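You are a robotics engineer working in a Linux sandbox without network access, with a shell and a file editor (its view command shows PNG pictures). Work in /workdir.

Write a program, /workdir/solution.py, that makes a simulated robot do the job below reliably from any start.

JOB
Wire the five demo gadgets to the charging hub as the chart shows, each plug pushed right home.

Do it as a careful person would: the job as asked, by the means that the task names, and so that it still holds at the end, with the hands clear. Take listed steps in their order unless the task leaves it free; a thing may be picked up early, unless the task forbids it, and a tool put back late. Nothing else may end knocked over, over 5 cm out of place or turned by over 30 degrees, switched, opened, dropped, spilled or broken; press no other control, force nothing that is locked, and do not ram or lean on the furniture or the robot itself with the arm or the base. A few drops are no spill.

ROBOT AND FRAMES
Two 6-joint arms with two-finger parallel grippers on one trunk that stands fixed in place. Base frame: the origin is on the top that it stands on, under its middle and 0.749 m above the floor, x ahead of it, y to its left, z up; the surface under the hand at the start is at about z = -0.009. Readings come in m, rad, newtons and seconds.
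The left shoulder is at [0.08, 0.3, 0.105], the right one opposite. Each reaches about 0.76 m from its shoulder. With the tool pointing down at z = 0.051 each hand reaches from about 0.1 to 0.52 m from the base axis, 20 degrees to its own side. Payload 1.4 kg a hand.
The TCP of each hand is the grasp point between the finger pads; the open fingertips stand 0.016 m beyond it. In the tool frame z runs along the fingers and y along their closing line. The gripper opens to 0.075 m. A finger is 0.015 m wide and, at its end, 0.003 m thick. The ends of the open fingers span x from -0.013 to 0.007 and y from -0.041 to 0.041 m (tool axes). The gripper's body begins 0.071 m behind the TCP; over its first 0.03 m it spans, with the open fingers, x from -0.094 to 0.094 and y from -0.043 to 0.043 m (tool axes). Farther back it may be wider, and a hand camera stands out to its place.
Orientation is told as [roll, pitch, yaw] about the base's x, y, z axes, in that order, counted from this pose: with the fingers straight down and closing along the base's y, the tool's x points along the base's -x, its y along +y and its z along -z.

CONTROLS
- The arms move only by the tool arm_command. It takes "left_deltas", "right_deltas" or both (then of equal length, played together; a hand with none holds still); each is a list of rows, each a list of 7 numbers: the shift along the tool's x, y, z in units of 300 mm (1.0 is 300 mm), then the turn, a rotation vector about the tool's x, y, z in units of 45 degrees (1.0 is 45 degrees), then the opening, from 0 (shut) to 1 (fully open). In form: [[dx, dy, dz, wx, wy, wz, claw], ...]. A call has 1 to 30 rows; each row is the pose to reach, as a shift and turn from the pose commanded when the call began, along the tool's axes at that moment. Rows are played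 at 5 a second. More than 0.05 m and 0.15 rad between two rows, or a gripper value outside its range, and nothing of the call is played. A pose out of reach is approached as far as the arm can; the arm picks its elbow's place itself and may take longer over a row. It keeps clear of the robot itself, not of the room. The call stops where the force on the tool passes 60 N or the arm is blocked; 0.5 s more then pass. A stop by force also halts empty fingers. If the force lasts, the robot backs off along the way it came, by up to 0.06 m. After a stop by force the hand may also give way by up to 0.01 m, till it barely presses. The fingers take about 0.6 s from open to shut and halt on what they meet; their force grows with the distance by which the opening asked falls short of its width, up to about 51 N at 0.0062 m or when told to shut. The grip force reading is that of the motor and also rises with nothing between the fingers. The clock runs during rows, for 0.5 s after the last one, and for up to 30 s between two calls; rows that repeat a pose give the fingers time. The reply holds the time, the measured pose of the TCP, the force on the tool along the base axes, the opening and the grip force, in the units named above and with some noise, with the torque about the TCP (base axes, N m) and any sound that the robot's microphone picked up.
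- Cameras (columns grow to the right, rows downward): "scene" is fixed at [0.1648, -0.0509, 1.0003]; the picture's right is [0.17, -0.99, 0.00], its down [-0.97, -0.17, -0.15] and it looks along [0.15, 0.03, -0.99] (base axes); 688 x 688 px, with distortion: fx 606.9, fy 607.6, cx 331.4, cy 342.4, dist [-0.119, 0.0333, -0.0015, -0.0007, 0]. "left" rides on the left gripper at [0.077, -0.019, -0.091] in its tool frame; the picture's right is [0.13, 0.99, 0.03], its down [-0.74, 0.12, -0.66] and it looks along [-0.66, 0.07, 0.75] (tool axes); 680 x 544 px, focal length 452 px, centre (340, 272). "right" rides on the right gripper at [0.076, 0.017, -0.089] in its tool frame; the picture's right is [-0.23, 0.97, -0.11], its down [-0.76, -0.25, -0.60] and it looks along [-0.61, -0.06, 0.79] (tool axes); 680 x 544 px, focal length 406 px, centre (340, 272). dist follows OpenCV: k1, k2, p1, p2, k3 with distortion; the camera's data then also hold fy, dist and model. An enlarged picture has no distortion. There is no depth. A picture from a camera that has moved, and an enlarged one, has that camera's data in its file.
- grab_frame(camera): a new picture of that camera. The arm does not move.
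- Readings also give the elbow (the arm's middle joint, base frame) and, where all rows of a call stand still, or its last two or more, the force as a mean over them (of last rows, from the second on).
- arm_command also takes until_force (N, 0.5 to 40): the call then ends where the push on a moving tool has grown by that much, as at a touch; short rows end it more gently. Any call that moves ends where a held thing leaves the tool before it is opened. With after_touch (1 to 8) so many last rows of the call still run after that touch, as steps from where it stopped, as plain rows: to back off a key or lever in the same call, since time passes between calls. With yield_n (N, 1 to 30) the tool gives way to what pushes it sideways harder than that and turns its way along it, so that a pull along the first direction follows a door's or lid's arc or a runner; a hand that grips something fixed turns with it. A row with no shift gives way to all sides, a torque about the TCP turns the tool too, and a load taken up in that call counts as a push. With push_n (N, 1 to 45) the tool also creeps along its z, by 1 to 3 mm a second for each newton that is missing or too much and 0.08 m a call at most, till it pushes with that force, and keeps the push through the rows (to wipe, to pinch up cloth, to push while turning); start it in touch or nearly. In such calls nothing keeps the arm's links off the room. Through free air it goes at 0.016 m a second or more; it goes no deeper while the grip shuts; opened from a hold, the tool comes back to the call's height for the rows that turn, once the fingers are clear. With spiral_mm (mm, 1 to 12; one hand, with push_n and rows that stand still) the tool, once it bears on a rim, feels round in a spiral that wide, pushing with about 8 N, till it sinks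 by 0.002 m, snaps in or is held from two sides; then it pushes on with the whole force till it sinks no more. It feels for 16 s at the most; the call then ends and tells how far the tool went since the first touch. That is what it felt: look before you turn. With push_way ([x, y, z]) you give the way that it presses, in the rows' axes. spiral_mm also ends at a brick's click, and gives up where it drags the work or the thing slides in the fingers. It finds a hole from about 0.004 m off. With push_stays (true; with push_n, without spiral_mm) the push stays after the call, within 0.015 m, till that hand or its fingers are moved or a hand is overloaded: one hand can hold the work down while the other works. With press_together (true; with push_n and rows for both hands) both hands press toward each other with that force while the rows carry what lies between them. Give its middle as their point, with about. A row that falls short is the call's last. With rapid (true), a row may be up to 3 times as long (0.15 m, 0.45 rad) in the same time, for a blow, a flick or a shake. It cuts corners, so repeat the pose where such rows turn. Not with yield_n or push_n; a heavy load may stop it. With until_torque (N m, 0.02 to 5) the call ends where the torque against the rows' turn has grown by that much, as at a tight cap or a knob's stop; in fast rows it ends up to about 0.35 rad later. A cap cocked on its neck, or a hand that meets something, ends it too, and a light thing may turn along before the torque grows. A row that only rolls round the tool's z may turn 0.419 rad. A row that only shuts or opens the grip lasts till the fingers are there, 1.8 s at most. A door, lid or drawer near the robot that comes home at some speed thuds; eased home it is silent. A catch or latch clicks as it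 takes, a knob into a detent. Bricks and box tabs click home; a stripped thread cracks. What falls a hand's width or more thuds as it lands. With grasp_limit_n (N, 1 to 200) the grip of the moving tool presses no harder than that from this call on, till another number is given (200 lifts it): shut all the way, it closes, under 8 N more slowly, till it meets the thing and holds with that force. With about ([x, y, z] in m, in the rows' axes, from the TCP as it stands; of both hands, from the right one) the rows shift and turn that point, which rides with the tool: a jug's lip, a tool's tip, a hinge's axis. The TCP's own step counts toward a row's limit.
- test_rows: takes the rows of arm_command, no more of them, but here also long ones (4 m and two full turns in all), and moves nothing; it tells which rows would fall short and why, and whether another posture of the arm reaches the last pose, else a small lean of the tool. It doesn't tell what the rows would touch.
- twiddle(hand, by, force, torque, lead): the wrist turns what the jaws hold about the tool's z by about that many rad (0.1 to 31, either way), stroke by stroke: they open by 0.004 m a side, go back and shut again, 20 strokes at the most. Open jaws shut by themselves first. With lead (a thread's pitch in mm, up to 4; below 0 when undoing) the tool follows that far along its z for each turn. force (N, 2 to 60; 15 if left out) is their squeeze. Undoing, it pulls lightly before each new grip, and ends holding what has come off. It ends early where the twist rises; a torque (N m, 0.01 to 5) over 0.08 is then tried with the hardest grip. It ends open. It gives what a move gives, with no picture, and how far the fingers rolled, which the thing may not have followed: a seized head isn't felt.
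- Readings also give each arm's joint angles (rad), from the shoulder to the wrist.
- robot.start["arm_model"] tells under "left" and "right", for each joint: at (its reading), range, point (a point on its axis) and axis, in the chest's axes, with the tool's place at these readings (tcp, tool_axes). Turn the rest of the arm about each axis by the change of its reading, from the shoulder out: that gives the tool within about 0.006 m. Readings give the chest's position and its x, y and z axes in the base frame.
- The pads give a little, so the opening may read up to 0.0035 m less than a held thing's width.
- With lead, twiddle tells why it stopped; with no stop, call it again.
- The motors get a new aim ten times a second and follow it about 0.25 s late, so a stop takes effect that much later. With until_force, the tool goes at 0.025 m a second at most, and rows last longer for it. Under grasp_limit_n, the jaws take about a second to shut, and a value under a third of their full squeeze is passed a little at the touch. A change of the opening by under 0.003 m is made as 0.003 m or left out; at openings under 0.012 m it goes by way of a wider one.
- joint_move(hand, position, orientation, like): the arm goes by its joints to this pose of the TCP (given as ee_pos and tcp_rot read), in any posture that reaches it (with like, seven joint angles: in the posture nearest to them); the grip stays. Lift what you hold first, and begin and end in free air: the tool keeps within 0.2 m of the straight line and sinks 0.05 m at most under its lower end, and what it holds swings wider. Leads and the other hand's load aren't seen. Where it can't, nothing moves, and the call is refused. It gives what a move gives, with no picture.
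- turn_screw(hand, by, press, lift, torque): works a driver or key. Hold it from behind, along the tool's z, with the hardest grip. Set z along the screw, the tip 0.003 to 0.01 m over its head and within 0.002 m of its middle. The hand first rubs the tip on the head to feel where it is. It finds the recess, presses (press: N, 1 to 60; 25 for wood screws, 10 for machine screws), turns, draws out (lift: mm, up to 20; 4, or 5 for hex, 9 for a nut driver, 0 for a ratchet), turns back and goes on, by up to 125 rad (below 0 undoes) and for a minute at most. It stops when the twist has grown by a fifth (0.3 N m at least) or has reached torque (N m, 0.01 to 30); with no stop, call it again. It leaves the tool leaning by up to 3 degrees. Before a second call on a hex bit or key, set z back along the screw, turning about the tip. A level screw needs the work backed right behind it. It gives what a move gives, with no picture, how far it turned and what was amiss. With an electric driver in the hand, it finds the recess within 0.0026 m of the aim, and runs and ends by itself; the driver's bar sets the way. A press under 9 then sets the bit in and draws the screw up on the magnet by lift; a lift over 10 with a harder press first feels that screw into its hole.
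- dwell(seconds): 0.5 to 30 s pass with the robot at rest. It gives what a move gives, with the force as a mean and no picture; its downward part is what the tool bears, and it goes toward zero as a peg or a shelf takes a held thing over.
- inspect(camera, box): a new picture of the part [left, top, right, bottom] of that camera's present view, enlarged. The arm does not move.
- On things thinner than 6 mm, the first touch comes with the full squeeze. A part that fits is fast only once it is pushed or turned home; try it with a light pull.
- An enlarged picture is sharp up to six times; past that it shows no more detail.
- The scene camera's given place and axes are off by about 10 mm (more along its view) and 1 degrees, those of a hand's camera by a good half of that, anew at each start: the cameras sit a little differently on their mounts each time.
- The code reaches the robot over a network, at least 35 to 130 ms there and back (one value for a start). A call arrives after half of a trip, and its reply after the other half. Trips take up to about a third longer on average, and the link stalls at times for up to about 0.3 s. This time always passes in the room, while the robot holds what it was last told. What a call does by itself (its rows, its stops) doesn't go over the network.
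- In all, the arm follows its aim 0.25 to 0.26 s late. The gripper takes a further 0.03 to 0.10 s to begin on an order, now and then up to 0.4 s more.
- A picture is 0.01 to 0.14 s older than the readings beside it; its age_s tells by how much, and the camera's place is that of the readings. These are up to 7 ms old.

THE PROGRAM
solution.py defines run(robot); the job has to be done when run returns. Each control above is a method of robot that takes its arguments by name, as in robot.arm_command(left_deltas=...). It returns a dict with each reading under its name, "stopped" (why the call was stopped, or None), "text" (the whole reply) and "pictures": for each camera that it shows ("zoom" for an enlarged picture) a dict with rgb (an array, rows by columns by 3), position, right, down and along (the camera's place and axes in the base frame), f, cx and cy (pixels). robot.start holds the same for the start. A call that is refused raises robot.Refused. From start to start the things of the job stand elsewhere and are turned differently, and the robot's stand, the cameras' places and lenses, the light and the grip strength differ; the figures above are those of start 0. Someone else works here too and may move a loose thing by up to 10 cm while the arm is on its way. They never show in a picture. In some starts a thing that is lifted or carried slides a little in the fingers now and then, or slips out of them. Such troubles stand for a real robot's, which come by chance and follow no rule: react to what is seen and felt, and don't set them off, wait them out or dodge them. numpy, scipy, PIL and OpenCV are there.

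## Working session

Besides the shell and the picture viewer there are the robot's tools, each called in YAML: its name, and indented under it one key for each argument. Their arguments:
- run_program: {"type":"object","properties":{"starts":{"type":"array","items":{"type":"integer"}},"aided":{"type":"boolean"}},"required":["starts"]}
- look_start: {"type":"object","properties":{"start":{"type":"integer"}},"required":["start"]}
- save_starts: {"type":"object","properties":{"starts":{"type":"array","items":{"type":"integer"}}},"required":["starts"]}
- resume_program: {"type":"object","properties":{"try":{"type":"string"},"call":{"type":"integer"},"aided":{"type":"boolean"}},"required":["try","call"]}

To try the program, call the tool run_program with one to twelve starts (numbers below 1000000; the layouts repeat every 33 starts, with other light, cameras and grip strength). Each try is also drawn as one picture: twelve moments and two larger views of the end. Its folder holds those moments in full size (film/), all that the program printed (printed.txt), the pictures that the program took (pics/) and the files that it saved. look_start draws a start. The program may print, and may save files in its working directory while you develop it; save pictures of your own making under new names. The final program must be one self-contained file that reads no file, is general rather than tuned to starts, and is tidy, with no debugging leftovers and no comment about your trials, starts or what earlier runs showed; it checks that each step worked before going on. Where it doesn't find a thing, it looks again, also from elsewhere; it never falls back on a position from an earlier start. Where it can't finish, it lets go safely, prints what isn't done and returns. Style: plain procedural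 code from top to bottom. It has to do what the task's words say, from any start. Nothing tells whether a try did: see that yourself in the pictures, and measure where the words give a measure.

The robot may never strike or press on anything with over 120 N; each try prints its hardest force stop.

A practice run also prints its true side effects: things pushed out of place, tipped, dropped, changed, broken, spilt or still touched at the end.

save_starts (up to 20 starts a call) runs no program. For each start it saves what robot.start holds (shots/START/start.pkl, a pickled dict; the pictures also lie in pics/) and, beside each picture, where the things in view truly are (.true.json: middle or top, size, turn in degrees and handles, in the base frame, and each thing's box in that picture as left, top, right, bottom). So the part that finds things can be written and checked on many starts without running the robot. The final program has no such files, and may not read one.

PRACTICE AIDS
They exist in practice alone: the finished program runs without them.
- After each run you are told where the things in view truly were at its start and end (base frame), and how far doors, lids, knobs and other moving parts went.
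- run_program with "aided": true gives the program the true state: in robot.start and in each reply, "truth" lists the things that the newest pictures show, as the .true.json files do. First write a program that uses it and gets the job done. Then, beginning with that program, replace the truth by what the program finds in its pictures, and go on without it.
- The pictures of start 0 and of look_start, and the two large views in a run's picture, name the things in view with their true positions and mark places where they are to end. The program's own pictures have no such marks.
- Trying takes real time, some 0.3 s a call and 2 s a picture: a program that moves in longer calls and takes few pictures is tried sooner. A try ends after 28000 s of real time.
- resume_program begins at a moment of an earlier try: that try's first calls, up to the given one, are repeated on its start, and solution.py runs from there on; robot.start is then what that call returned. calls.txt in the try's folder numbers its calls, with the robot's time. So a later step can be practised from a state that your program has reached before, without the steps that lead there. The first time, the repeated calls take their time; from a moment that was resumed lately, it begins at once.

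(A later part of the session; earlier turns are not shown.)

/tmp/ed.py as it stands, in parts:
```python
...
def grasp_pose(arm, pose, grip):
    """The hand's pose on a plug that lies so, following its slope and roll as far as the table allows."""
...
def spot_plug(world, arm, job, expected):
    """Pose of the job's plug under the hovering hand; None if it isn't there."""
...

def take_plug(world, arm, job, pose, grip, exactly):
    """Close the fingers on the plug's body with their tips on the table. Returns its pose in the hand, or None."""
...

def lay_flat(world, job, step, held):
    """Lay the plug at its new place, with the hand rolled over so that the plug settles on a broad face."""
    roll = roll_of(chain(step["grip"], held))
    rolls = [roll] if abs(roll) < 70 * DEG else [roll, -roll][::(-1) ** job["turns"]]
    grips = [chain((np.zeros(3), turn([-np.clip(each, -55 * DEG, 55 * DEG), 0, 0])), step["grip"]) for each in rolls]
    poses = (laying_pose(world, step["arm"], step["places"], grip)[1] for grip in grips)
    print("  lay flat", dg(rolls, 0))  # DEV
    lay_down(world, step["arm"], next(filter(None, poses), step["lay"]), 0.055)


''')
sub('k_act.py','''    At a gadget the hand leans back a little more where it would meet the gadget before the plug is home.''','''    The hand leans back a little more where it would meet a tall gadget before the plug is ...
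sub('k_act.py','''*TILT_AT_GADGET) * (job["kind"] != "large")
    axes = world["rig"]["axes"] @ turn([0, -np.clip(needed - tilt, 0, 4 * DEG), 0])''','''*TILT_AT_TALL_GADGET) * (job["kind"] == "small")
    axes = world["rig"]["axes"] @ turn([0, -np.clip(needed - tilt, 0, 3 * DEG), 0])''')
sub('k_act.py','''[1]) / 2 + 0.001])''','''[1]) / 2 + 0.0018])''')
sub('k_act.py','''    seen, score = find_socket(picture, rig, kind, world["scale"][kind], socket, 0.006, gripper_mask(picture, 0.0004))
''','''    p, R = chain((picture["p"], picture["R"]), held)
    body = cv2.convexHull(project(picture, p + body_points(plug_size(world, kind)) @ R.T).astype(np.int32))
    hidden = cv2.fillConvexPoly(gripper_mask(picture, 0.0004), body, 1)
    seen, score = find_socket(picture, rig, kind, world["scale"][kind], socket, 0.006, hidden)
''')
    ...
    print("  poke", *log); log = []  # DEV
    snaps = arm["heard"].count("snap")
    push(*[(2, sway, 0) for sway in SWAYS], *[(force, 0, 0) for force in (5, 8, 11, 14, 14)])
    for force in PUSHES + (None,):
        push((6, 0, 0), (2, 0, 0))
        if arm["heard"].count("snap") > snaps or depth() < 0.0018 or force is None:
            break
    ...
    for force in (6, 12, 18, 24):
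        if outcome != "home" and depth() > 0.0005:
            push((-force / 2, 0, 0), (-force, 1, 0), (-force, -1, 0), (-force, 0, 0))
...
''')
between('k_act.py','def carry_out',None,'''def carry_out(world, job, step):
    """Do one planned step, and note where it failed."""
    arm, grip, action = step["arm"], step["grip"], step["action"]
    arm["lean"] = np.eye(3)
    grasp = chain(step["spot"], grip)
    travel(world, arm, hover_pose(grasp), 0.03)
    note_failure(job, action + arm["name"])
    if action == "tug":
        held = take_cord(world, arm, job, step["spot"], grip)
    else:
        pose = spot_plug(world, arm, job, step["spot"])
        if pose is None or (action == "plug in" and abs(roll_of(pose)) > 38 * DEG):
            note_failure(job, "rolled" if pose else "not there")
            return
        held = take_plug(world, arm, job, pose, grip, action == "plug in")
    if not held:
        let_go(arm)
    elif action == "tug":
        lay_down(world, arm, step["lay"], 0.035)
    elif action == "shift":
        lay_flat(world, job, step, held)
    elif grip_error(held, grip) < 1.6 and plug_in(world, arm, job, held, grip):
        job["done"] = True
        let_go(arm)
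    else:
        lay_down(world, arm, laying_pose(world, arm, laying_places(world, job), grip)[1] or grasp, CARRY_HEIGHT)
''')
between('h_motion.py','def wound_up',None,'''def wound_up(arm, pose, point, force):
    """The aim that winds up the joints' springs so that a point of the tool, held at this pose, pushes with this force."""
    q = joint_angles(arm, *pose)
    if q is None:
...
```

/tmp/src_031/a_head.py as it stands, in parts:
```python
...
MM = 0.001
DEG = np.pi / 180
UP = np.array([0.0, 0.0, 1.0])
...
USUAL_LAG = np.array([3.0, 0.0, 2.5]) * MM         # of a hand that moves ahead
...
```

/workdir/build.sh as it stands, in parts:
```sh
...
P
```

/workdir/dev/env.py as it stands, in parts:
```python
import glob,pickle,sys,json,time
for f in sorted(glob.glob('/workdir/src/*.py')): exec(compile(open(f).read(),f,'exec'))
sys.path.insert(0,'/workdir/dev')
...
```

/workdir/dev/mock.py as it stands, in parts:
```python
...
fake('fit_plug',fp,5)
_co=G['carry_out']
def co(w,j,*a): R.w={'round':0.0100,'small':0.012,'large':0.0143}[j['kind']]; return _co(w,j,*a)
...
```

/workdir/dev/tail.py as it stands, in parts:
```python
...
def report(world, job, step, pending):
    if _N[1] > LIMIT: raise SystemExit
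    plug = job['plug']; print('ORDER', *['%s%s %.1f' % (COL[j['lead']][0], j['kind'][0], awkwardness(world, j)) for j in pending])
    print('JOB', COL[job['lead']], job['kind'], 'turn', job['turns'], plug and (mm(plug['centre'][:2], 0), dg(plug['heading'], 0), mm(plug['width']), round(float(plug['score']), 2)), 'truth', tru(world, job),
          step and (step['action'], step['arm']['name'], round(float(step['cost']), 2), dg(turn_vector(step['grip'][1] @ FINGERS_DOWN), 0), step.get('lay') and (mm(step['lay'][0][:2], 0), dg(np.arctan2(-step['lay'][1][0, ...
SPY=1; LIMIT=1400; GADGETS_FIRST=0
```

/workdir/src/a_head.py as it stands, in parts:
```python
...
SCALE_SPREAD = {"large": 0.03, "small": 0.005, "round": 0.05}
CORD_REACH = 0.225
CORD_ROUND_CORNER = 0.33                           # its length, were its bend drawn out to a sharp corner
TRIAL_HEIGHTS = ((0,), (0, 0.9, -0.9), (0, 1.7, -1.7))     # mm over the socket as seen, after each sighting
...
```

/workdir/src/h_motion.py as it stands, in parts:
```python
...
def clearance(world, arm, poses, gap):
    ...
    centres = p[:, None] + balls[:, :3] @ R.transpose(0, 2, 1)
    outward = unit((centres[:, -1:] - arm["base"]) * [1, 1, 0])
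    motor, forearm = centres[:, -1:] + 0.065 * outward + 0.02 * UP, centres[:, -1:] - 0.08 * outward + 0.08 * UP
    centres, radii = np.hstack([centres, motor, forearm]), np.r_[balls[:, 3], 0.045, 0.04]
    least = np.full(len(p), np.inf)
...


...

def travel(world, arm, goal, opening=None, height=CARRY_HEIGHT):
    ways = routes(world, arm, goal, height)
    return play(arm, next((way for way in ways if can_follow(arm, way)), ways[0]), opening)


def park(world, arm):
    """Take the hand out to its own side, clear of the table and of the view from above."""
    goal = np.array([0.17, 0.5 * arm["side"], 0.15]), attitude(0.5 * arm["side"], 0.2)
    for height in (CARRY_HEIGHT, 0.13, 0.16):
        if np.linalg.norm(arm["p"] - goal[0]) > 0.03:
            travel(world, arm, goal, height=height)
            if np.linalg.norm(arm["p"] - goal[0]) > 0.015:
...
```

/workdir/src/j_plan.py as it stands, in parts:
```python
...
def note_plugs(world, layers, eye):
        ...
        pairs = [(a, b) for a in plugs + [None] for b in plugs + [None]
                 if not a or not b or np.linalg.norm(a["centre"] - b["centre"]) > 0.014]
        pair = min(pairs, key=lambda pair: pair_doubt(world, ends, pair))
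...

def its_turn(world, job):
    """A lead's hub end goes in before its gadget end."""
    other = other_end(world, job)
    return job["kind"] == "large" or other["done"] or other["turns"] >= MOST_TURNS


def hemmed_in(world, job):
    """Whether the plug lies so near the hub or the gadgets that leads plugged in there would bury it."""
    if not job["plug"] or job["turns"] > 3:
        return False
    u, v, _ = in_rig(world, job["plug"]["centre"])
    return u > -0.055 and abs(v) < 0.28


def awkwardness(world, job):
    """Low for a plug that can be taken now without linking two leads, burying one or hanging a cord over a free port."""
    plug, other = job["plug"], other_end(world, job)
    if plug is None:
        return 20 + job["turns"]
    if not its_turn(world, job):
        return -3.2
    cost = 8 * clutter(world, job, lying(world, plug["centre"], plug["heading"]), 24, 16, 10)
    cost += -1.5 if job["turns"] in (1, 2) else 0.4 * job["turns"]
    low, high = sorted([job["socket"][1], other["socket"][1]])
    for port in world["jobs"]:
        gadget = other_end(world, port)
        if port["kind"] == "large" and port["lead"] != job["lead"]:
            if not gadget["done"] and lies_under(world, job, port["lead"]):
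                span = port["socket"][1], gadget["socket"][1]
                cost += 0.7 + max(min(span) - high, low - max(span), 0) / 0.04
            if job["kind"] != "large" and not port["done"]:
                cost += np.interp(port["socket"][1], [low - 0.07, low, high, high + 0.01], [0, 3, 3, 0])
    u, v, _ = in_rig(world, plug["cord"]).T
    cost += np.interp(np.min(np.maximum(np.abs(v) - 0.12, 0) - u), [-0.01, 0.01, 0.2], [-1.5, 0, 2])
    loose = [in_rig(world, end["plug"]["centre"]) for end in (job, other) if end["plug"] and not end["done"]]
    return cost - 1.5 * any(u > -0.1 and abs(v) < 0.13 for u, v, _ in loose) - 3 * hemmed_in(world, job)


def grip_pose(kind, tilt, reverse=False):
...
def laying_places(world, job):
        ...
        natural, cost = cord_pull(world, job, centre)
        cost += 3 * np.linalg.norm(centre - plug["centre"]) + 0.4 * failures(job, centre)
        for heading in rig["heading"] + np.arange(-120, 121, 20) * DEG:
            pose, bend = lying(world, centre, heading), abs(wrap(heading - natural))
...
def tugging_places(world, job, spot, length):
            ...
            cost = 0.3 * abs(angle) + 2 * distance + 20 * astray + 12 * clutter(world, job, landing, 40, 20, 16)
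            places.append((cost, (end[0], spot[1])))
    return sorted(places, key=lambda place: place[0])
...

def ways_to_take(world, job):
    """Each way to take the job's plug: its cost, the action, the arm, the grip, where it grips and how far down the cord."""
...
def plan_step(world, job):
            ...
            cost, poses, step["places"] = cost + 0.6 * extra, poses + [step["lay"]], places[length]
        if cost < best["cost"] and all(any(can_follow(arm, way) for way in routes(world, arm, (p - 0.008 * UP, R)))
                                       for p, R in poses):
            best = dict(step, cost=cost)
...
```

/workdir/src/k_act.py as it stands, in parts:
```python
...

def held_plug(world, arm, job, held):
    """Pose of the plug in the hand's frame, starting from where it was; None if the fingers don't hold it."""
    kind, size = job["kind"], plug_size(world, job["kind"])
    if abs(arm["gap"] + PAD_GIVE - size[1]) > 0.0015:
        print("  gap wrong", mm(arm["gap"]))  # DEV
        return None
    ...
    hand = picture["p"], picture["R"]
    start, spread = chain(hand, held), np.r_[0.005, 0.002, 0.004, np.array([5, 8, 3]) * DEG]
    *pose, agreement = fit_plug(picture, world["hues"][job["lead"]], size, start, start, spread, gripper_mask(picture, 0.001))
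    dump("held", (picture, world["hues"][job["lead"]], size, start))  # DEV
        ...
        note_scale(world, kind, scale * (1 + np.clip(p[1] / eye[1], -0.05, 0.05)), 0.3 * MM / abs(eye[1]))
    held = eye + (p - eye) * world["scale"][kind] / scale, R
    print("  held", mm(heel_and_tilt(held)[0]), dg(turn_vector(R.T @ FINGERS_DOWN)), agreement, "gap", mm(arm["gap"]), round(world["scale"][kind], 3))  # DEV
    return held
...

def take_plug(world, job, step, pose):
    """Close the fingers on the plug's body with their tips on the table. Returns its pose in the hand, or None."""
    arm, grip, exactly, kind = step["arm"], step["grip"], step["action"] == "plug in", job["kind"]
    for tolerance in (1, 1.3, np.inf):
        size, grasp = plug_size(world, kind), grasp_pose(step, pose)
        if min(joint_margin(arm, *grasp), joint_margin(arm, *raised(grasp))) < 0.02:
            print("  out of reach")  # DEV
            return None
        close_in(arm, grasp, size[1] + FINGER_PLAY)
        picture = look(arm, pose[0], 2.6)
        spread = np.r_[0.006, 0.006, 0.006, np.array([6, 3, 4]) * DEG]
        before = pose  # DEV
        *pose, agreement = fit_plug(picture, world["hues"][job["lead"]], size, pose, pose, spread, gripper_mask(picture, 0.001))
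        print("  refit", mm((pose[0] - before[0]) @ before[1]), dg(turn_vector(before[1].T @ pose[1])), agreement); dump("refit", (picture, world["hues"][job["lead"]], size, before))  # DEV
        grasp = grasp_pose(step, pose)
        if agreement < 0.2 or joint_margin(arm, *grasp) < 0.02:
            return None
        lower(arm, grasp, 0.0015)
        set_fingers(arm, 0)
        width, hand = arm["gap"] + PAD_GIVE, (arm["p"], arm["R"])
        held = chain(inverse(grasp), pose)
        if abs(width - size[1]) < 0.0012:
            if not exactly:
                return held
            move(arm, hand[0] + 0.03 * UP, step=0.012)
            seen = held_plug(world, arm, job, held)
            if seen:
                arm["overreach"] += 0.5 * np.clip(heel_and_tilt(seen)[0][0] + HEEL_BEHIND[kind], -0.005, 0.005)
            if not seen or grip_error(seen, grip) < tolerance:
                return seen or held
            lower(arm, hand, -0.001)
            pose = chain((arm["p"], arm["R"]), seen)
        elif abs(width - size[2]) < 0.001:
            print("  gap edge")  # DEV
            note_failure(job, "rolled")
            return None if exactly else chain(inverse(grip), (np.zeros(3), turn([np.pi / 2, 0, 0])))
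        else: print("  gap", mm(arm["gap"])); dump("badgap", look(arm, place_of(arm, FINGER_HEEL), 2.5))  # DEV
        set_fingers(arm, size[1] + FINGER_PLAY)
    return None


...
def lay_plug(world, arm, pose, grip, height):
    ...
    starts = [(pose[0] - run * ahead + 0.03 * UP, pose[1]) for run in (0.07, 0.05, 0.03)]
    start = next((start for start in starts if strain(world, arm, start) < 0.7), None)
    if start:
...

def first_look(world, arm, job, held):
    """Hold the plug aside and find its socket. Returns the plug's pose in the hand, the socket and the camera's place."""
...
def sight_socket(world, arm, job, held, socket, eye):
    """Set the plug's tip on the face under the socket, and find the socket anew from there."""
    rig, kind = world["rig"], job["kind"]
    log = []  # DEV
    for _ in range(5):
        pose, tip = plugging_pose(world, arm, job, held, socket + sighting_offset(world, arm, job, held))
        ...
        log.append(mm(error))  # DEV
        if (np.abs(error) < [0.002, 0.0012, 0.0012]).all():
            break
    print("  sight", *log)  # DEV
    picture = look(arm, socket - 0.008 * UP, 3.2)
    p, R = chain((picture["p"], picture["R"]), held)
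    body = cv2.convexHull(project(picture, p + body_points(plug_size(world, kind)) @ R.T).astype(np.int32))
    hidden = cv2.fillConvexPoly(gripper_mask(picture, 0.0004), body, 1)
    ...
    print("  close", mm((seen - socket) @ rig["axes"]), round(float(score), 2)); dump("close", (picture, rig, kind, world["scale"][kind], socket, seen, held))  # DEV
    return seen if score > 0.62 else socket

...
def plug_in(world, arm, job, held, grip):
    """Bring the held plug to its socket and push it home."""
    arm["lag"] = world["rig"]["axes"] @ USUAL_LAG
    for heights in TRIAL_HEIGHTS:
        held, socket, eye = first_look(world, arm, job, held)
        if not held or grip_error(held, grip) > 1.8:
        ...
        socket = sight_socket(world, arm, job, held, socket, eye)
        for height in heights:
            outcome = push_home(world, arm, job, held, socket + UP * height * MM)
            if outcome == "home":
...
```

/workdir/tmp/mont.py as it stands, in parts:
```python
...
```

```bash
cd /workdir; python3 - <<'E'
import glob,json,numpy as np,cv2,collections
ims=[]
fs=sorted(glob.glob('shots/*/pics/*scene.png'),key=lambda f:int(f.split('/')[1]))
print(len(fs))
for f in fs[:33:3][:10]:
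    ims.append(cv2.resize(cv2.imread(f)[60:480],(400,244),interpolation=cv2.INTER_AREA))
ims+= [ims[0]*0]*2
cv2.imwrite('/tmp/v.png',np.vstack([np.hstack(ims[i:i+4]) for i in (0,4)]))
E
sed -n '/^def patch/,/^def find_plugs/p' src/d_scene.py | head -70; grep -n -B3 -A12 '"jobs"' src/i_survey.py | tail -30
```

```text
40
def patch(centre, heading, along, across):
    """Points of a level rectangle; along and across are given in mm."""
    axes = turn(UP * heading)
    return grid(centre, axes[:, 0], np.asarray(along) * MM, axes[:, 1], np.asarray(across) * MM)


def plug_template():
    """Weights that favour a plug's body with the cord behind it and nothing of its colour round it."""
    along, across = np.mgrid[-32:21, -14:15]
    across = np.abs(across)
    parts = [((np.abs(along) <= 11) & (across <= 5), 1.0), ((along < -13) & (across <= 1), 0.6),
             ((along > 14) & (across <= 7), -0.6), ((along < -15) & (across >= 5) & (across <= 8), -0.5),
             ((np.abs(along) <= 11) & (across >= 10), -0.4)]
    return sum(weight * part / part.sum() for part, weight in parts).astype(np.float32)


def match_plug(layer, spot):
    """Score, middle and heading of the plug that best explains the colour round a spot."""
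    template, best = plug_template(), (-1, None, None)
    for heading in np.arange(0, 360, 5) * DEG:
        points = patch(spot, heading, np.arange(-40, 29), np.arange(-20, 21))
        scores = cv2.matchTemplate(sample(layer, table_cells(points)), template, cv2.TM_CCORR)
        row, column = np.unravel_index(scores.argmax(), scores.shape)
        if scores[row, column] > best[0]:
            best = scores[row, column], points[row + 32, column + 14], heading
    return best


def measure_plug(own, centre, heading):
    """Middle, heading and width of a plug from the two flanks of its body."""
    along, across = np.arange(-8, 9), np.arange(-11, 11.1, 0.5)
    for _ in range(2):
        cover = read_map(own, patch(centre, heading, along, across)) > 0.5
        widths = cover.sum(1)
        full = widths >= np.percentile(widths, 70) - 2
        middles = cover @ across / np.maximum(widths, 1)
        slope = np.polyfit(along[full], middles[full], 1)[0] if np.ptp(along[full]) > 10 else 0.0
        centre = patch(centre, heading, [0], [np.median(middles[full] - slope * along[full])])[0, 0]
        heading = wrap(heading + np.clip(slope, -0.15, 0.15))
    return centre, heading, widths[full].mean() * 0.5 * MM


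def trace_cord(own, others, centre, heading):
    """Points 5 mm apart along a plug's cord, as far as it is seen, and how many of them show its colour alone."""
    points, seen, hidden, length = [patch(centre, heading, [-20], [0])[0, 0]], 0, 0, 1
    turns = np.arange(-165, 166, 5) * DEG
    ahead = cv2.circle(own.copy(), table_cells(centre).round().astype(int), 17, 0, -1)
    while len(points) < 64 and hidden < 9:
        ways = -np.column_stack([np.cos(heading + turns), np.sin(heading + turns), 0 * turns])
        probes = points[-1] + ways[:, None] * (np.arange(3, 12, 2) * MM)[:, None]
        shown, crossed = read_map(ahead, probes).mean(1), read_map(others, probes).mean(1)
        k = np.argmax(shown + 0.3 * crossed - np.minimum(0.25 * turns ** 2, 0.35))
        heading += turns[k]
        points.append(points[-1] + 5 * MM * ways[k])
        cv2.line(ahead, *table_cells(np.array([points[-3:][0], points[-2]])).round().astype(int), 0, 5)
        hidden = 0 if shown[k] > 0.4 else hidden + (1 if crossed[k] > 0.3 else 3)
        length = length if hidden else len(points)
        seen += shown[k] > 0.4 and read_map(own, patch(points[-1], heading, [0], [-5, 5])).max() < 0.3
    return np.array(points[:length]), seen


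def find_plugs(own, others, eye):
143-    world["shift"] = np.mean([arm["origin"] for arm in world["arms"]], 0) - rig["origin"]
144-    rig["origin"] = rig["origin"] + world["shift"]
145-    world["table"] = rig["origin"][2]
146:    world["jobs"] = list_jobs(world, chart[1])
147:    return None if world["jobs"] else "the chart's gadgets"
```

View /tmp/v.png

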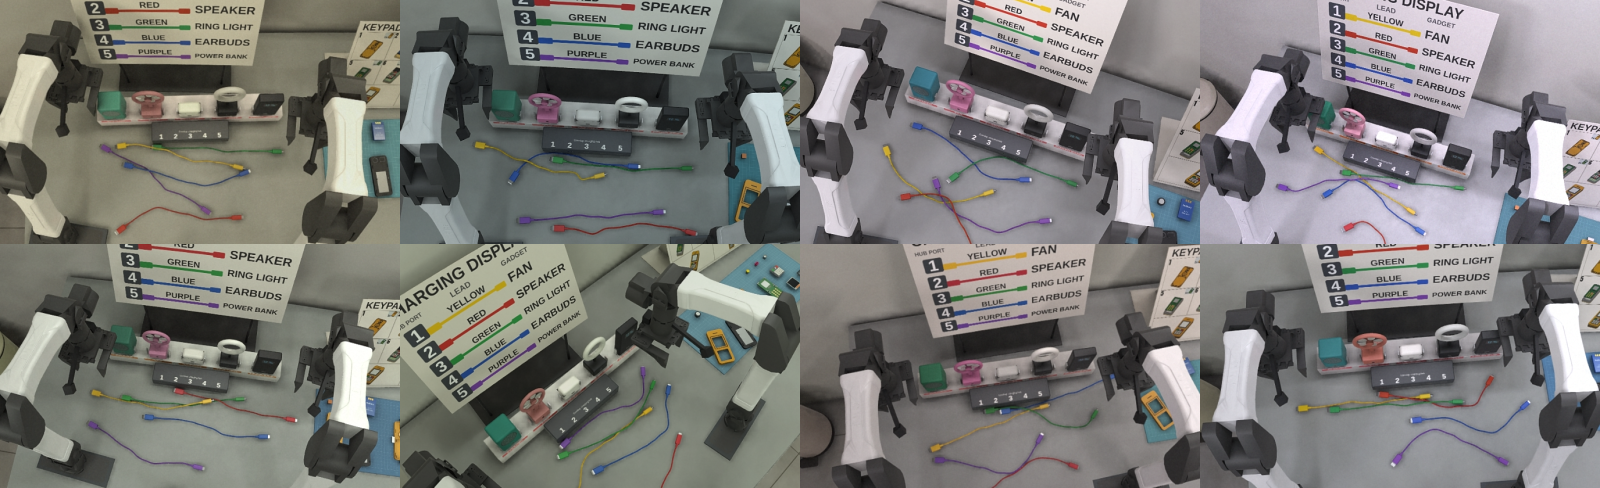

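```bash
cd /workdir && cat > dev/t9.py <<'E'
exec(open('/workdir/dev/env.py').read())
import re
rows=[]
for f in sorted(glob.glob('/workdir/runs/031*/out.txt')):
    for l in open(f):
        w=l.split()[2:]; n=[float(x) for x in re.findall(r'-?\d+\.?\d*',' '.join(w))]
        if not w: continue
        if w[0]=='JOB': key=w[1][0]+w[2][0].upper(); rnd=-1
        elif w[0]=='close': close=n; call=int(l[1:].split()[0]); rnd+=1;k=0
        elif w[0]=='push':
            h=((0,),(0,0.9,-0.9),(0,1.7,-1.7))[rnd][k]; k+=1
            if w[1]=='home' and close[3]<0.7:
                rows.append((f[:-7]+'%04d_close.pkl'%call,key,np.array([n[6],n[7]+h])+(np.array(close[1:3]) if close[3]>0.62 else 0)))
orig=cord_mask; ims=[]
for f,key,true in rows:
    pic,rig,kind,sc,socket,seen,held=ld(f)
    p,R=chain((pic['p'],pic['R']),held)
    body=cv2.convexHull(project(pic,p+body_points(PLUG_SIZE[kind]*sc)@R.T).astype(np.int32))
    hidden=cv2.fillConvexPoly(gripper_mask(pic,0.0004),body,1); s=''
    for m in (lambda p:orig(p)*0,orig):
        cord_mask=m
        x,score=find_socket(pic,rig,kind,sc,socket,0.006,hidden)
        s+=' %.2f %s'%(score,(((x-socket)@rig['axes'])[1:]/MM-true).round(1))
    print(f.split('/')[-2][9:],key,s)
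    if score<0.63:
        im=drawfit(pic,key); m=(hidden|orig(pic))>0; im[m]=im[m]*0.7+[70,0,0]
        c=project(pic,socket).astype(int); ims.append(cv2.getRectSubPix(im,(300,240),(int(c[0]),int(c[1]))))
ims=ims[:10]; ims+=[ims[0]*0]*(-len(ims)%5)
cv2.imwrite('/tmp/v.png',np.vstack([np.hstack(ims[i:i+5]) for i in range(0,len(ims),5)]))
E
python3 dev/t9.py
```

```text
0 gL  0.65 [1. 0.] 0.65 [1. 0.]
0 yR  0.59 [0.4 0.1] 0.59 [0.4 0.1]
0 pS  0.79 [-0.7 -0.8] 0.66 [-0.5 -0.8]
0 rS  0.65 [ 0.1 -0.2] 0.65 [ 0.1 -0.2]
11 gR  0.69 [-0.2 -0.3] 0.69 [-0.2 -0.3]
11 pL  0.66 [0.4 0.9] 0.58 [0.4 0.9]
11 rS  0.68 [0.5 0.1] 0.68 [0.5 0.1]
11 yR  0.64 [-1. -0.] 0.64 [-1. -0.]
14 bL  0.62 [0.2 1.5] 0.59 [0.3 1.5]
14 pL  0.34 [-3.8 -6.7] 0.57 [ 0.1 -0.9]
2 pS  0.63 [-0.6 -0.3] 0.63 [-0.6 -0.3]
21 yR  0.60 [-0.5  0.4] 0.60 [-0.4  0.5]
21 bS  0.63 [ 0.5 -0.7] 0.63 [ 0.5 -0.7]
21 pS  0.66 [0.4 1.9] 0.66 [0.4 1.9]
21 gR  0.62 [0.9 1.7] 0.62 [0.9 1.7]
27 gR  0.65 [-1.  -0.2] 0.65 [-1.  -0.2]
27 yR  0.65 [-0.7 -0.3] 0.65 [-0.7 -0.3]
29 gR  0.57 [0.9 0.4] 0.57 [0.9 0.4]
29 rS  0.60 [-0.7  1.1] 0.60 [-0.7  1.1]
31 rS  0.68 [-0.   0.6] 0.68 [-0.   0.6]
7 yR  0.61 [-0.1  0. ] 0.61 [-0.1  0. ]
7 rS  0.68 [-0.4 -1.1] 0.68 [-0.4 -1.1]
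```

View /tmp/v.png

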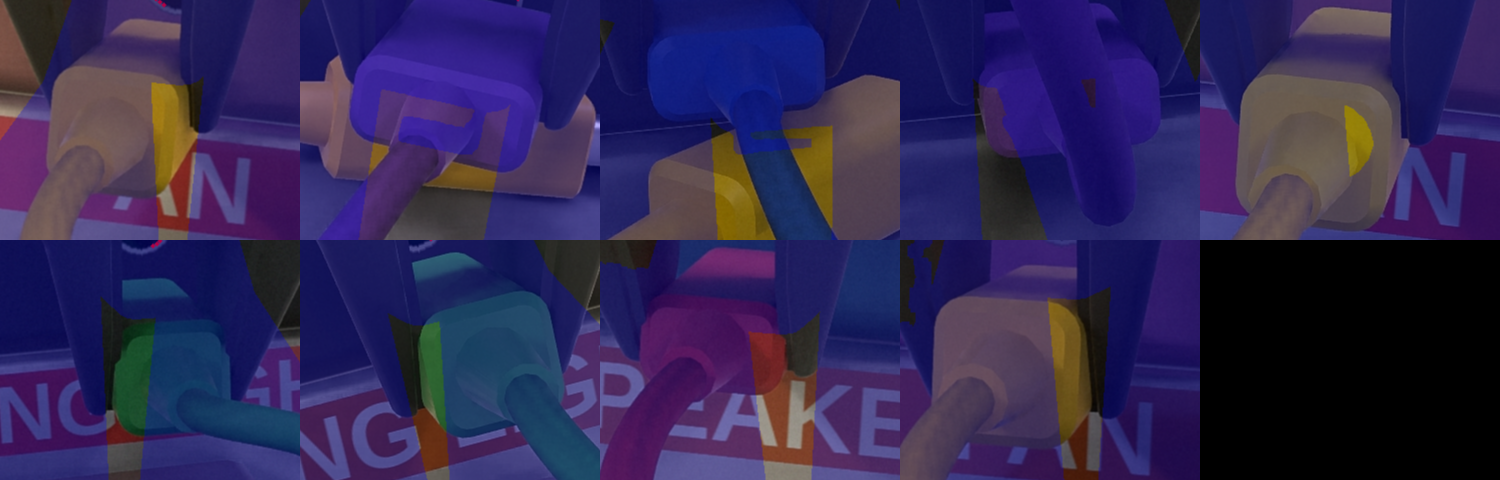

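```bash
cd /workdir && cat > /tmp/e1.py <<'E'
exec(open('/workdir/dev/env.py').read())
K,J,H,A,L=('/workdir/src/'+x+'.py' for x in ('k_act','j_plan','h_motion','a_head','l_run'))
def rep(f,a,b):
    s=open(f).read(); assert s.count(a)==1,(s.count(a),a); open(f,'w').write(s.replace(a,b))
def redef(f,name,new):
    s=open(f).read(); i=s.index('def '+name+'('); j=s.find('\n\n\n',i); j=len(s) if j<0 else j
    open(f,'w').write(s[:i]+new.strip('\n')+s[j:]+('\n' if j==len(s) else ''))
E
tail -n +2 /tmp/e1.py > dev/ed.py
cat > /tmp/e2.py <<'E'
exec(open('/workdir/dev/ed.py').read())
rep(A,'CORD_REACH = 0.225\n','LEAD_LENGTH = 0.335                                # from plug to plug\nCORD_REACH = 0.225\n')
redef(H,'routes','''
def outward(arm, point):
    return unit((point - arm["base"]) * [1, 1, 0])


def routes(world, arm, goal, height=CARRY_HEIGHT):
    """Ways that rise, cross to above the goal and come down; the one that keeps the hand clearest first."""
    start, end = raised(arm["aim"], height), raised(goal, height)
    middle = np.array([0.26, 0.1 * arm["side"], 0.0])
    inward = [(p + np.clip(middle - p, -0.06, 0.06) * [1, 1, 0], R) for p, R in (start, end)]
    ways = []
    for stops in ([], inward[:1], inward[1:], inward, [(p + 0.04 * UP, R) for p, R in inward]):
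        points = [start] + stops + [end]
        poses = [pose for a, b in zip(points, points[1:]) for pose in swing(arm, a, b, 0.035)]
        if min(joint_margin(arm, *pose) for pose in poses) > 0 or not stops:
            tight = np.maximum(0.03 - clearance(world, arm, poses, arm["gap"]), 0)
            ways.append((tight.max() + 0.002 * len(stops), poses))
    if min(r[0] for r in ways) > 0.028: print("TIGHT ROUTE", mm([r[0] for r in ways]))  # DEV
    ways.sort(key=lambda way: way[0])
    return [line(arm["aim"], start, 0.025) + across + line(end, goal, 0.02)
            for tight, across in ways if tight <= max(ways[0][0], 0.028)]


def within_reach(world, arm, pose):
    """Whether the robot lets the hand go to the pose, even a little lower and nearer to itself."""
    goal = pose[0] - 0.012 * outward(arm, pose[0]) - [0.006, 0, 0.01], pose[1]
    return any(can_follow(arm, way) for way in routes(world, arm, goal))


def get_clear(world, arm):
    """Take a short step in whichever way the robot allows, when the arm is too near its body to go on."""
    p, R = arm["aim"]
    steps = [(p + 0.035 * turn(UP * way * DEG) @ outward(arm, p) + rise * UP, turn(UP * swivel) @ R)
             for rise in (0.025, 0.005) for swivel in (0, 0.3, -0.3) for way in (0, 50, -50, 100, -100)]
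    room = np.minimum(clearance(world, arm, [(p, R)] + steps, arm["gap"]), 0.005)
    for step, after in zip(steps, room[1:]):
        if after >= room[0] and can_follow(arm, line((p, R), step, 0.045)):
            return move(arm, *step, 0.045)
''')
rep(H,'''    outward = unit((centres[:, -1:] - arm["base"]) * [1, 1, 0])
    motor, forearm = centres[:, -1:] + 0.065 * outward + 0.02 * UP, centres[:, -1:] - 0.08 * outward + 0.08 * UP
''','''    wrist = centres[:, -1:]
    motor, forearm = wrist + 0.065 * outward(arm, wrist) + 0.02 * UP, wrist - 0.08 * outward(arm, wrist) + 0.08 * UP
''')
redef(H,'travel','''
def travel(world, arm, goal, opening=None, height=CARRY_HEIGHT):
    """Go to the goal by the first route that the robot allows. False if the hand didn't get there."""
    for _ in range(3):
        ways = routes(world, arm, goal, height)
        way = next((way for way in ways if can_follow(arm, way)), None)
        if way or can_follow(arm, ways[0][:len(ways[0]) // 2]) or not get_clear(world, arm):
            return play(arm, way or ways[0], opening)
        print("GOT CLEAR")  # DEV
    return False
''')

rep(J,'> 0.014]','> 0.025]')
redef(J,'its_turn','''
def its_turn(world, job):
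    """A lead's hub end goes in first, unless it has to be drawn far out, gadget end ahead."""
    other = other_end(world, job)
    if other["done"] or other["turns"] >= MOST_TURNS:
        return True
    hub, gadget = (job, other) if job["kind"] == "large" else (other, job)
    if hub["plug"] and gadget["plug"] and abs(gadget["socket"][1]) > 3.5 * PORT_PITCH:
        ahead = in_rig(world, gadget["plug"]["centre"]) - in_rig(world, hub["plug"]["centre"])
        return job is (gadget if ahead[1] * gadget["socket"][1] > 0 else hub)
    return job is hub


def finished_leads(world):
    return {job["lead"] for job in world["jobs"] if job["done"] and other_end(world, job)["done"]}


def span(world, lead):
    """How far right and left a lead's two sockets are."""
    return sorted(job["socket"][1] for job in world["jobs"] if job["lead"] == lead)


def link_cost(world, lead, other):
    """Two leads that hang linked pull at each other the more, the farther apart their sockets are."""
    (low, high), (other_low, other_high) = span(world, lead), span(world, other)
    return 0.7 + max(other_low - high, low - other_high, 0) / 0.04


def fence_cost(world, job, point):
    """The cost of lifting the job's plug from here through the loops of finished leads."""
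    behind = patch(point, world["rig"]["heading"], np.arange(-140, 0), [-8, 0, 8])
    return sum(link_cost(world, job["lead"], lead) for lead in finished_leads(world)
               if np.median(read_map(world["layers"][lead], behind).max(0)) > 0.5)
''')
redef(J,'hemmed_in','''
def hemmed_in(world, job):
    """Whether the plug lies in a loop, or so near the sockets that leads plugged in there would bury it."""
    if not job["plug"] or job["turns"] > 3:
        return False
    u, v, _ = in_rig(world, job["plug"]["centre"])
    return (u > -0.055 and abs(v) < 0.28) or fence_cost(world, job, job["plug"]["centre"]) > 1
''')
redef(J,'awkwardness','''
def awkwardness(world, job):
    """Low for a plug that can be taken now without linking two leads, burying one or hanging a cord over a free port."""
    plug, other = job["plug"], other_end(world, job)
    if plug is None:
        return 20 + job["turns"]
    if not its_turn(world, job):
        return -3.2
    cost = 8 * clutter(world, job, lying(world, plug["centre"], plug["heading"]), 24, 16, 10) - other["done"]
    cost += -1.5 if 0 < job["turns"] < 4 else 0.3 * job["turns"]
    low, high = span(world, job["lead"])
    for end in world["jobs"]:
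        if end["lead"] == job["lead"] or end["lead"] in finished_leads(world):
            continue
        if end["kind"] == "large" and lies_under(world, job, end["lead"]):
            cost += link_cost(world, job["lead"], end["lead"])
        if end["kind"] == "large" and job["kind"] != "large" and not end["done"]:
            cost += np.interp(end["socket"][1], [low - 0.07, low, high, high + 0.01], [0, 1.5, 1.5, 0])
            cost += 2 * (abs(end["socket"][1] - job["socket"][1]) < 0.025)
    u, v, _ = in_rig(world, plug["cord"]).T
    cost += np.interp(np.min(np.maximum(np.abs(v) - 0.12, 0) - u), [-0.01, 0.01, 0.2], [-1.5, 0, 2])
    loose = [in_rig(world, end["plug"]["centre"]) for end in (job, other) if end["plug"] and not end["done"]]
    return cost - 1.5 * any(u > -0.1 and abs(v) < 0.13 for u, v, _ in loose) - 3 * hemmed_in(world, job)
''')
rep(J,'''        cost += 3 * np.linalg.norm(centre - plug["centre"]) + 0.4 * failures(job, centre)
''','''        cost += 3 * np.linalg.norm(centre - plug["centre"]) + 0.4 * failures(job, centre) + fence_cost(world, job, centre)
''')
rep(J,'''            places.append((cost, (end[0], spot[1])))''','''            places.append((cost + 1.5 * fence_cost(world, job, landing[0]), (end[0], spot[1])))''')
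redef(J,'ways_to_take','''
def holds_on(world, job):
    """Where the lead can be gripped to move the job's plug: each a cost, the action, the spot and how far off it is."""
    plug, other, cord = job["plug"], other_end(world, job), job["plug"]["cord"]
    for end, cost, action, length in ((job, 0, "shift", 0), (other, 0.7, "drag", LEAD_LENGTH)):
        if not end["done"] and end["plug"] and end["plug"]["score"]:
            pose = lying(world, end["plug"]["centre"], end["plug"]["heading"])
            yield cost + 25 * clutter(world, job, pose, 24, 16, 9) + fence_cost(world, job, pose[0]), action, pose, length
    for k in range(3, min(len(cord) - 2, 55), 3):
        spot = lying(world, cord[k], heading_of(cord[k - 2] - cord[k + 2]))
        if read_map(world["layers"][job["lead"]], cord[k - 1:k + 2]).mean() > 0.4:
            cost = 1 + 0.03 * k + 15 * clutter(world, job, spot, 10, 10, 9) + fence_cost(world, job, spot[0])
            yield cost, "tug", spot, 0.02 + 0.005 * k


def ways_to_take(world, job):
    """Each way to take the job's plug: its cost, the action, the arm, the grip, where it grips and how far down the cord."""
    plug, kind = job["plug"], job["kind"]
    rolled = failures(job, plug["centre"], "rolled") > 0 or plug["width"] < 0.8 * plug_size(world, kind)[1]
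    for cost, action, (p, R), length in holds_on(world, job):
        if action == "shift" and its_turn(world, job):
            for extra, arm, grip in plugging_grips(world, job):
                yield cost + extra + 2.5 * rolled, "plug in", arm, grip, (p, R), 0
        for tilt, reverse, roll in itertools.product((0, 20, 38), (False, True), (0, 12, -12, 21, -21)):
            extra = 1 + 0.1 * reverse + 0.006 * tilt + 0.03 * abs(roll) * (1 + (action == "tug"))
            extra += 2 * (tilt > 20 and (action == "tug" or (action == "shift" and rolled)))
            for arm in world["arms"]:
                yield cost + extra, action, arm, grip_pose(kind, tilt * DEG, reverse), (p, R @ turn([roll * DEG, 0, 0])), length
''')
rep(J,'    plug, other, cord = job["plug"], other_end(world, job), job["plug"]["cord"]','    other, cord = other_end(world, job), job["plug"]["cord"]')
rep(J,'''all(any(can_follow(arm, way) for way in routes(world, arm, (p - 0.008 * UP, R)))
                                       for p, R in poses):''','all(within_reach(world, arm, pose) for pose in poses):')

rep(K,'''    if abs(arm["gap"] + PAD_GIVE - size[1]) > 0.0015:
''','''    if not across_width(world, arm, kind):
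''')
rep(K,'''    start, spread = chain(hand, held), np.r_[0.005, 0.002, 0.004, np.array([5, 8, 3]) * DEG]
''','''    by_edges = kind == "round" and arm["gap"] > size[1]
    start = chain(hand, (held[0], held[1] @ turn([45 * DEG * by_edges, 0, 0])))
    spread = np.r_[0.005, 0.002, 0.004, np.array([12 if kind == "round" else 5, 8, 3]) * DEG]
''')
rep(K,'''    held = eye + (p - eye) * world["scale"][kind] / scale, R
''','''    held = eye + (p - eye) * world["scale"][kind] / scale, unrolled(R) if kind == "round" else R
''')
rep(K,'def held_plug(','''def across_width(world, arm, kind):
    """Whether the fingers have closed on a plug's width; a round one may be held by its edges too."""
    return -0.0015 < arm["gap"] + PAD_GIVE - plug_size(world, kind)[1] < (0.003 if kind == "round" else 0.0015)


def unrolled(R):
    """A held plug's axes, rolled so that its width lies along the fingers' closing line."""
    return R @ turn([np.arctan2(R[1, 2], R[1, 1]), 0, 0])


def held_plug(''')
redef(K,'take_plug','''
def take_plug(world, job, step, pose):
    """Close the fingers on the plug's body with their tips on the table. Returns its pose in the hand, or None."""
    arm, grip, exactly, kind = step["arm"], step["grip"], step["action"] == "plug in", job["kind"]
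    for tolerance in (1, 1.3, np.inf):
        size, grasp = plug_size(world, kind), grasp_pose(step, pose)
        way = line(arm["aim"], grasp, 0.02) + [(grasp[0] - 0.008 * UP, grasp[1]), raised(grasp)]
        if min(joint_margin(arm, *each) for each in way) < 0.02 or not can_follow(arm, way):
            print("  out of reach")  # DEV
            note_failure(job, step["action"] + arm["name"])
            return None
        close_in(arm, grasp, size[1] + FINGER_PLAY)
        picture = look(arm, pose[0], 2.6)
        spread = np.r_[0.006, 0.006, 0.006, np.array([6, 3, 4]) * DEG]
        before = pose  # DEV
        *pose, agreement = fit_plug(picture, world["hues"][job["lead"]], size, pose, pose, spread, gripper_mask(picture, 0.001))
        print("  refit", mm((pose[0] - before[0]) @ before[1]), dg(turn_vector(before[1].T @ pose[1])), agreement); dump("refit", (picture, world["hues"][job["lead"]], size, before))  # DEV
        grasp = grasp_pose(step, pose)
        if agreement < 0.2 or joint_margin(arm, *grasp) < 0.02:
            return None
        lower(arm, grasp, 0.0015)
        set_fingers(arm, 0)
        hand, held = (arm["p"], arm["R"]), chain(inverse(grasp), pose)
        if not exactly and 0.0055 < arm["gap"] < size[1] + 0.003:
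            if not across_width(world, arm, kind): print("  gap odd", mm(arm["gap"]), dg(roll_of(pose)))  # DEV
            return held
        if across_width(world, arm, kind):
            move(arm, hand[0] + 0.03 * UP, step=0.012)
            held = held[0], unrolled(held[1])
            seen = held_plug(world, arm, job, held)
            if seen:
                arm["overreach"] += 0.5 * np.clip(heel_and_tilt(seen)[0][0] + HEEL_BEHIND[kind], -0.005, 0.005)
            if not seen or grip_error(seen, grip) < tolerance:
                return seen or held
            lower(arm, hand, -0.001)
            pose = chain((arm["p"], arm["R"]), seen)
        elif abs(arm["gap"] + PAD_GIVE - size[2]) < 0.001:
            print("  gap edge")  # DEV
            note_failure(job, "rolled")
            return None
        else: print("  gap", mm(arm["gap"])); dump("badgap", look(arm, place_of(arm, FINGER_HEEL), 2.5))  # DEV
        set_fingers(arm, size[1] + FINGER_PLAY)
    return None
''')
rep(K,'if strain(world, arm, start) < 0.7), None)','if strain(world, arm, start) < 0.7 and within_reach(world, arm, start)), None)')
redef(K,'lay_flat','''
def lay_flat(world, job, step, held):
    """Lay the plug at its new place, with the hand rolled over so that the plug settles on a broad face."""
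    arm, roll, rolls = step["arm"], roll_of(chain(step["grip"], held)), []
    if job["kind"] != "round" and not across_width(world, arm, job["kind"]):
        way = -np.sign(roll) if abs(roll) < 70 * DEG else (-1) ** job["turns"]
        rolls = [55 * way, 35 * way, -55 * way]
    for angle in rolls + [0]:
        grip = chain((np.zeros(3), turn([angle * DEG, 0, 0])), step["grip"])
        pose = laying_pose(world, arm, step["places"], grip)[1]
        if pose and (not angle or within_reach(world, arm, pose)):
            print("  lay flat", angle)  # DEV
            return lay_plug(world, arm, pose, grip, 0.055)


def put_back(world, job, step):
    """Lay a plug that didn't go in where it can be taken again."""
    arm, grip = step["arm"], step["grip"]
    pose = laying_pose(world, arm, laying_places(world, job), grip)[1]
    lay_plug(world, arm, pose if pose and within_reach(world, arm, pose) else chain(step["spot"], grip), grip, CARRY_HEIGHT)
''')
rep(K,'def first_look(','''def pass_loops(world, arm, job):
    """Carry the plug round the finished loops that lie over its cord, so that it doesn't wrap them."""
    if any(lies_under(world, job, lead) for lead in finished_leads(world)):
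        rig = world["rig"]
        start = in_rig(world, arm["p"])[1]
        for v in (0.7 * start + 0.3 * job["socket"][1], 0.25 * start + 0.75 * np.clip(job["socket"][1], -0.1, 0.1)):
            p = np.maximum(rig["origin"] + rig["axes"] @ [-0.2, v, 0.05], [0.15, -1, -1])
            pose = p, attitude(heading_of(outward(arm, p)), 35 * DEG)
            if cord_reaches(world, job, p, -0.03) and strain(world, arm, pose) < 0.7 and within_reach(world, arm, pose):
                print("  around")  # DEV
                travel(world, arm, pose, height=p[2])


def first_look(''')
rep(K,'''    print("  sight", *log)  # DEV
''','''    print("  sight", *log)  # DEV
    if np.linalg.norm(error) > 0.01:
        return None
''')
rep(K,'''and find the socket anew from there."""''','''and find the socket anew from there.

    None if something holds the hand back.
    """''')
rep(K,'''        if (np.abs(error) < [0.002, 0.0012, 0.0012]).all():''','''        if (np.abs(error) < [0.002, 0.0012, 0.0012]).all() or np.linalg.norm(error) > 0.025:''')
rep(K,'score > 0.62 else','score > 0.56 else')
rep(K,'''    snaps = arm["heard"].count("snap")
''','''    snaps, rim = arm["heard"].count("snap"), np.clip(error[0], -0.0008, 0) + 0.001
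''')
rep(K,'depth() < 0.0018 or','depth() < rim or')
rep(K,'depth() > 0.0005:','depth() > rim - 0.0005:')
rep(K,'''    arm["lag"] = world["rig"]["axes"] @ USUAL_LAG
''','''    arm["lag"] = world["rig"]["axes"] @ USUAL_LAG
    pass_loops(world, arm, job)
''')
rep(K,'''        for height in heights:
''','''        if socket is None:
            break
        for height in heights:
''')
redef(K,'carry_out','''
def carry_out(world, job, step):
    """Do one planned step, and note where it failed."""
    arm, grip, action = step["arm"], step["grip"], step["action"]
    arm["lean"] = np.eye(3)
    note_failure(job, action + arm["name"])
    if not travel(world, arm, hover_pose(chain(step["spot"], grip)), 0.03):
        return
    if action == "tug":
        held = take_cord(world, arm, job, step["spot"], grip)
    else:
        end = other_end(world, job) if action == "drag" else job
        pose = spot_plug(world, arm, end, step["spot"])
        if pose is None or (action == "plug in" and job["kind"] != "round" and abs(roll_of(pose)) > 38 * DEG):
            note_failure(end, "rolled" if pose else "not there")
            return
        held = take_plug(world, end, step, pose)
    if not held:
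        let_go(arm)
    elif action in ("tug", "drag"):
        lay_down(world, arm, step["lay"], 0.035)
    elif action == "shift":
        lay_flat(world, job, step, held)
        job["misses"] = [miss for miss in job["misses"] if miss[1] != "rolled"]
    elif grip_error(held, grip) < 1.6 and plug_in(world, arm, job, held, grip):
        job["done"] = True
        let_go(arm)
    elif arm["gap"] > 0.0005:
        put_back(world, job, step)
''')
E
python3 /tmp/e2.py && sed -i 's/LIMIT=1400/LIMIT=1600/' dev/tail.py && ./build.sh && timeout 500 python3 dev/mock.py 2>&1 | tail -8 | cut -c1-200
```

```text
758
      1 Not 1.
      2 Not 3.
      2 Not 5.
     72 RESULT False
      5 RESULT True
```

```bash
cd /workdir && cp -r src /tmp/src_032
```

```text
(no output)
```

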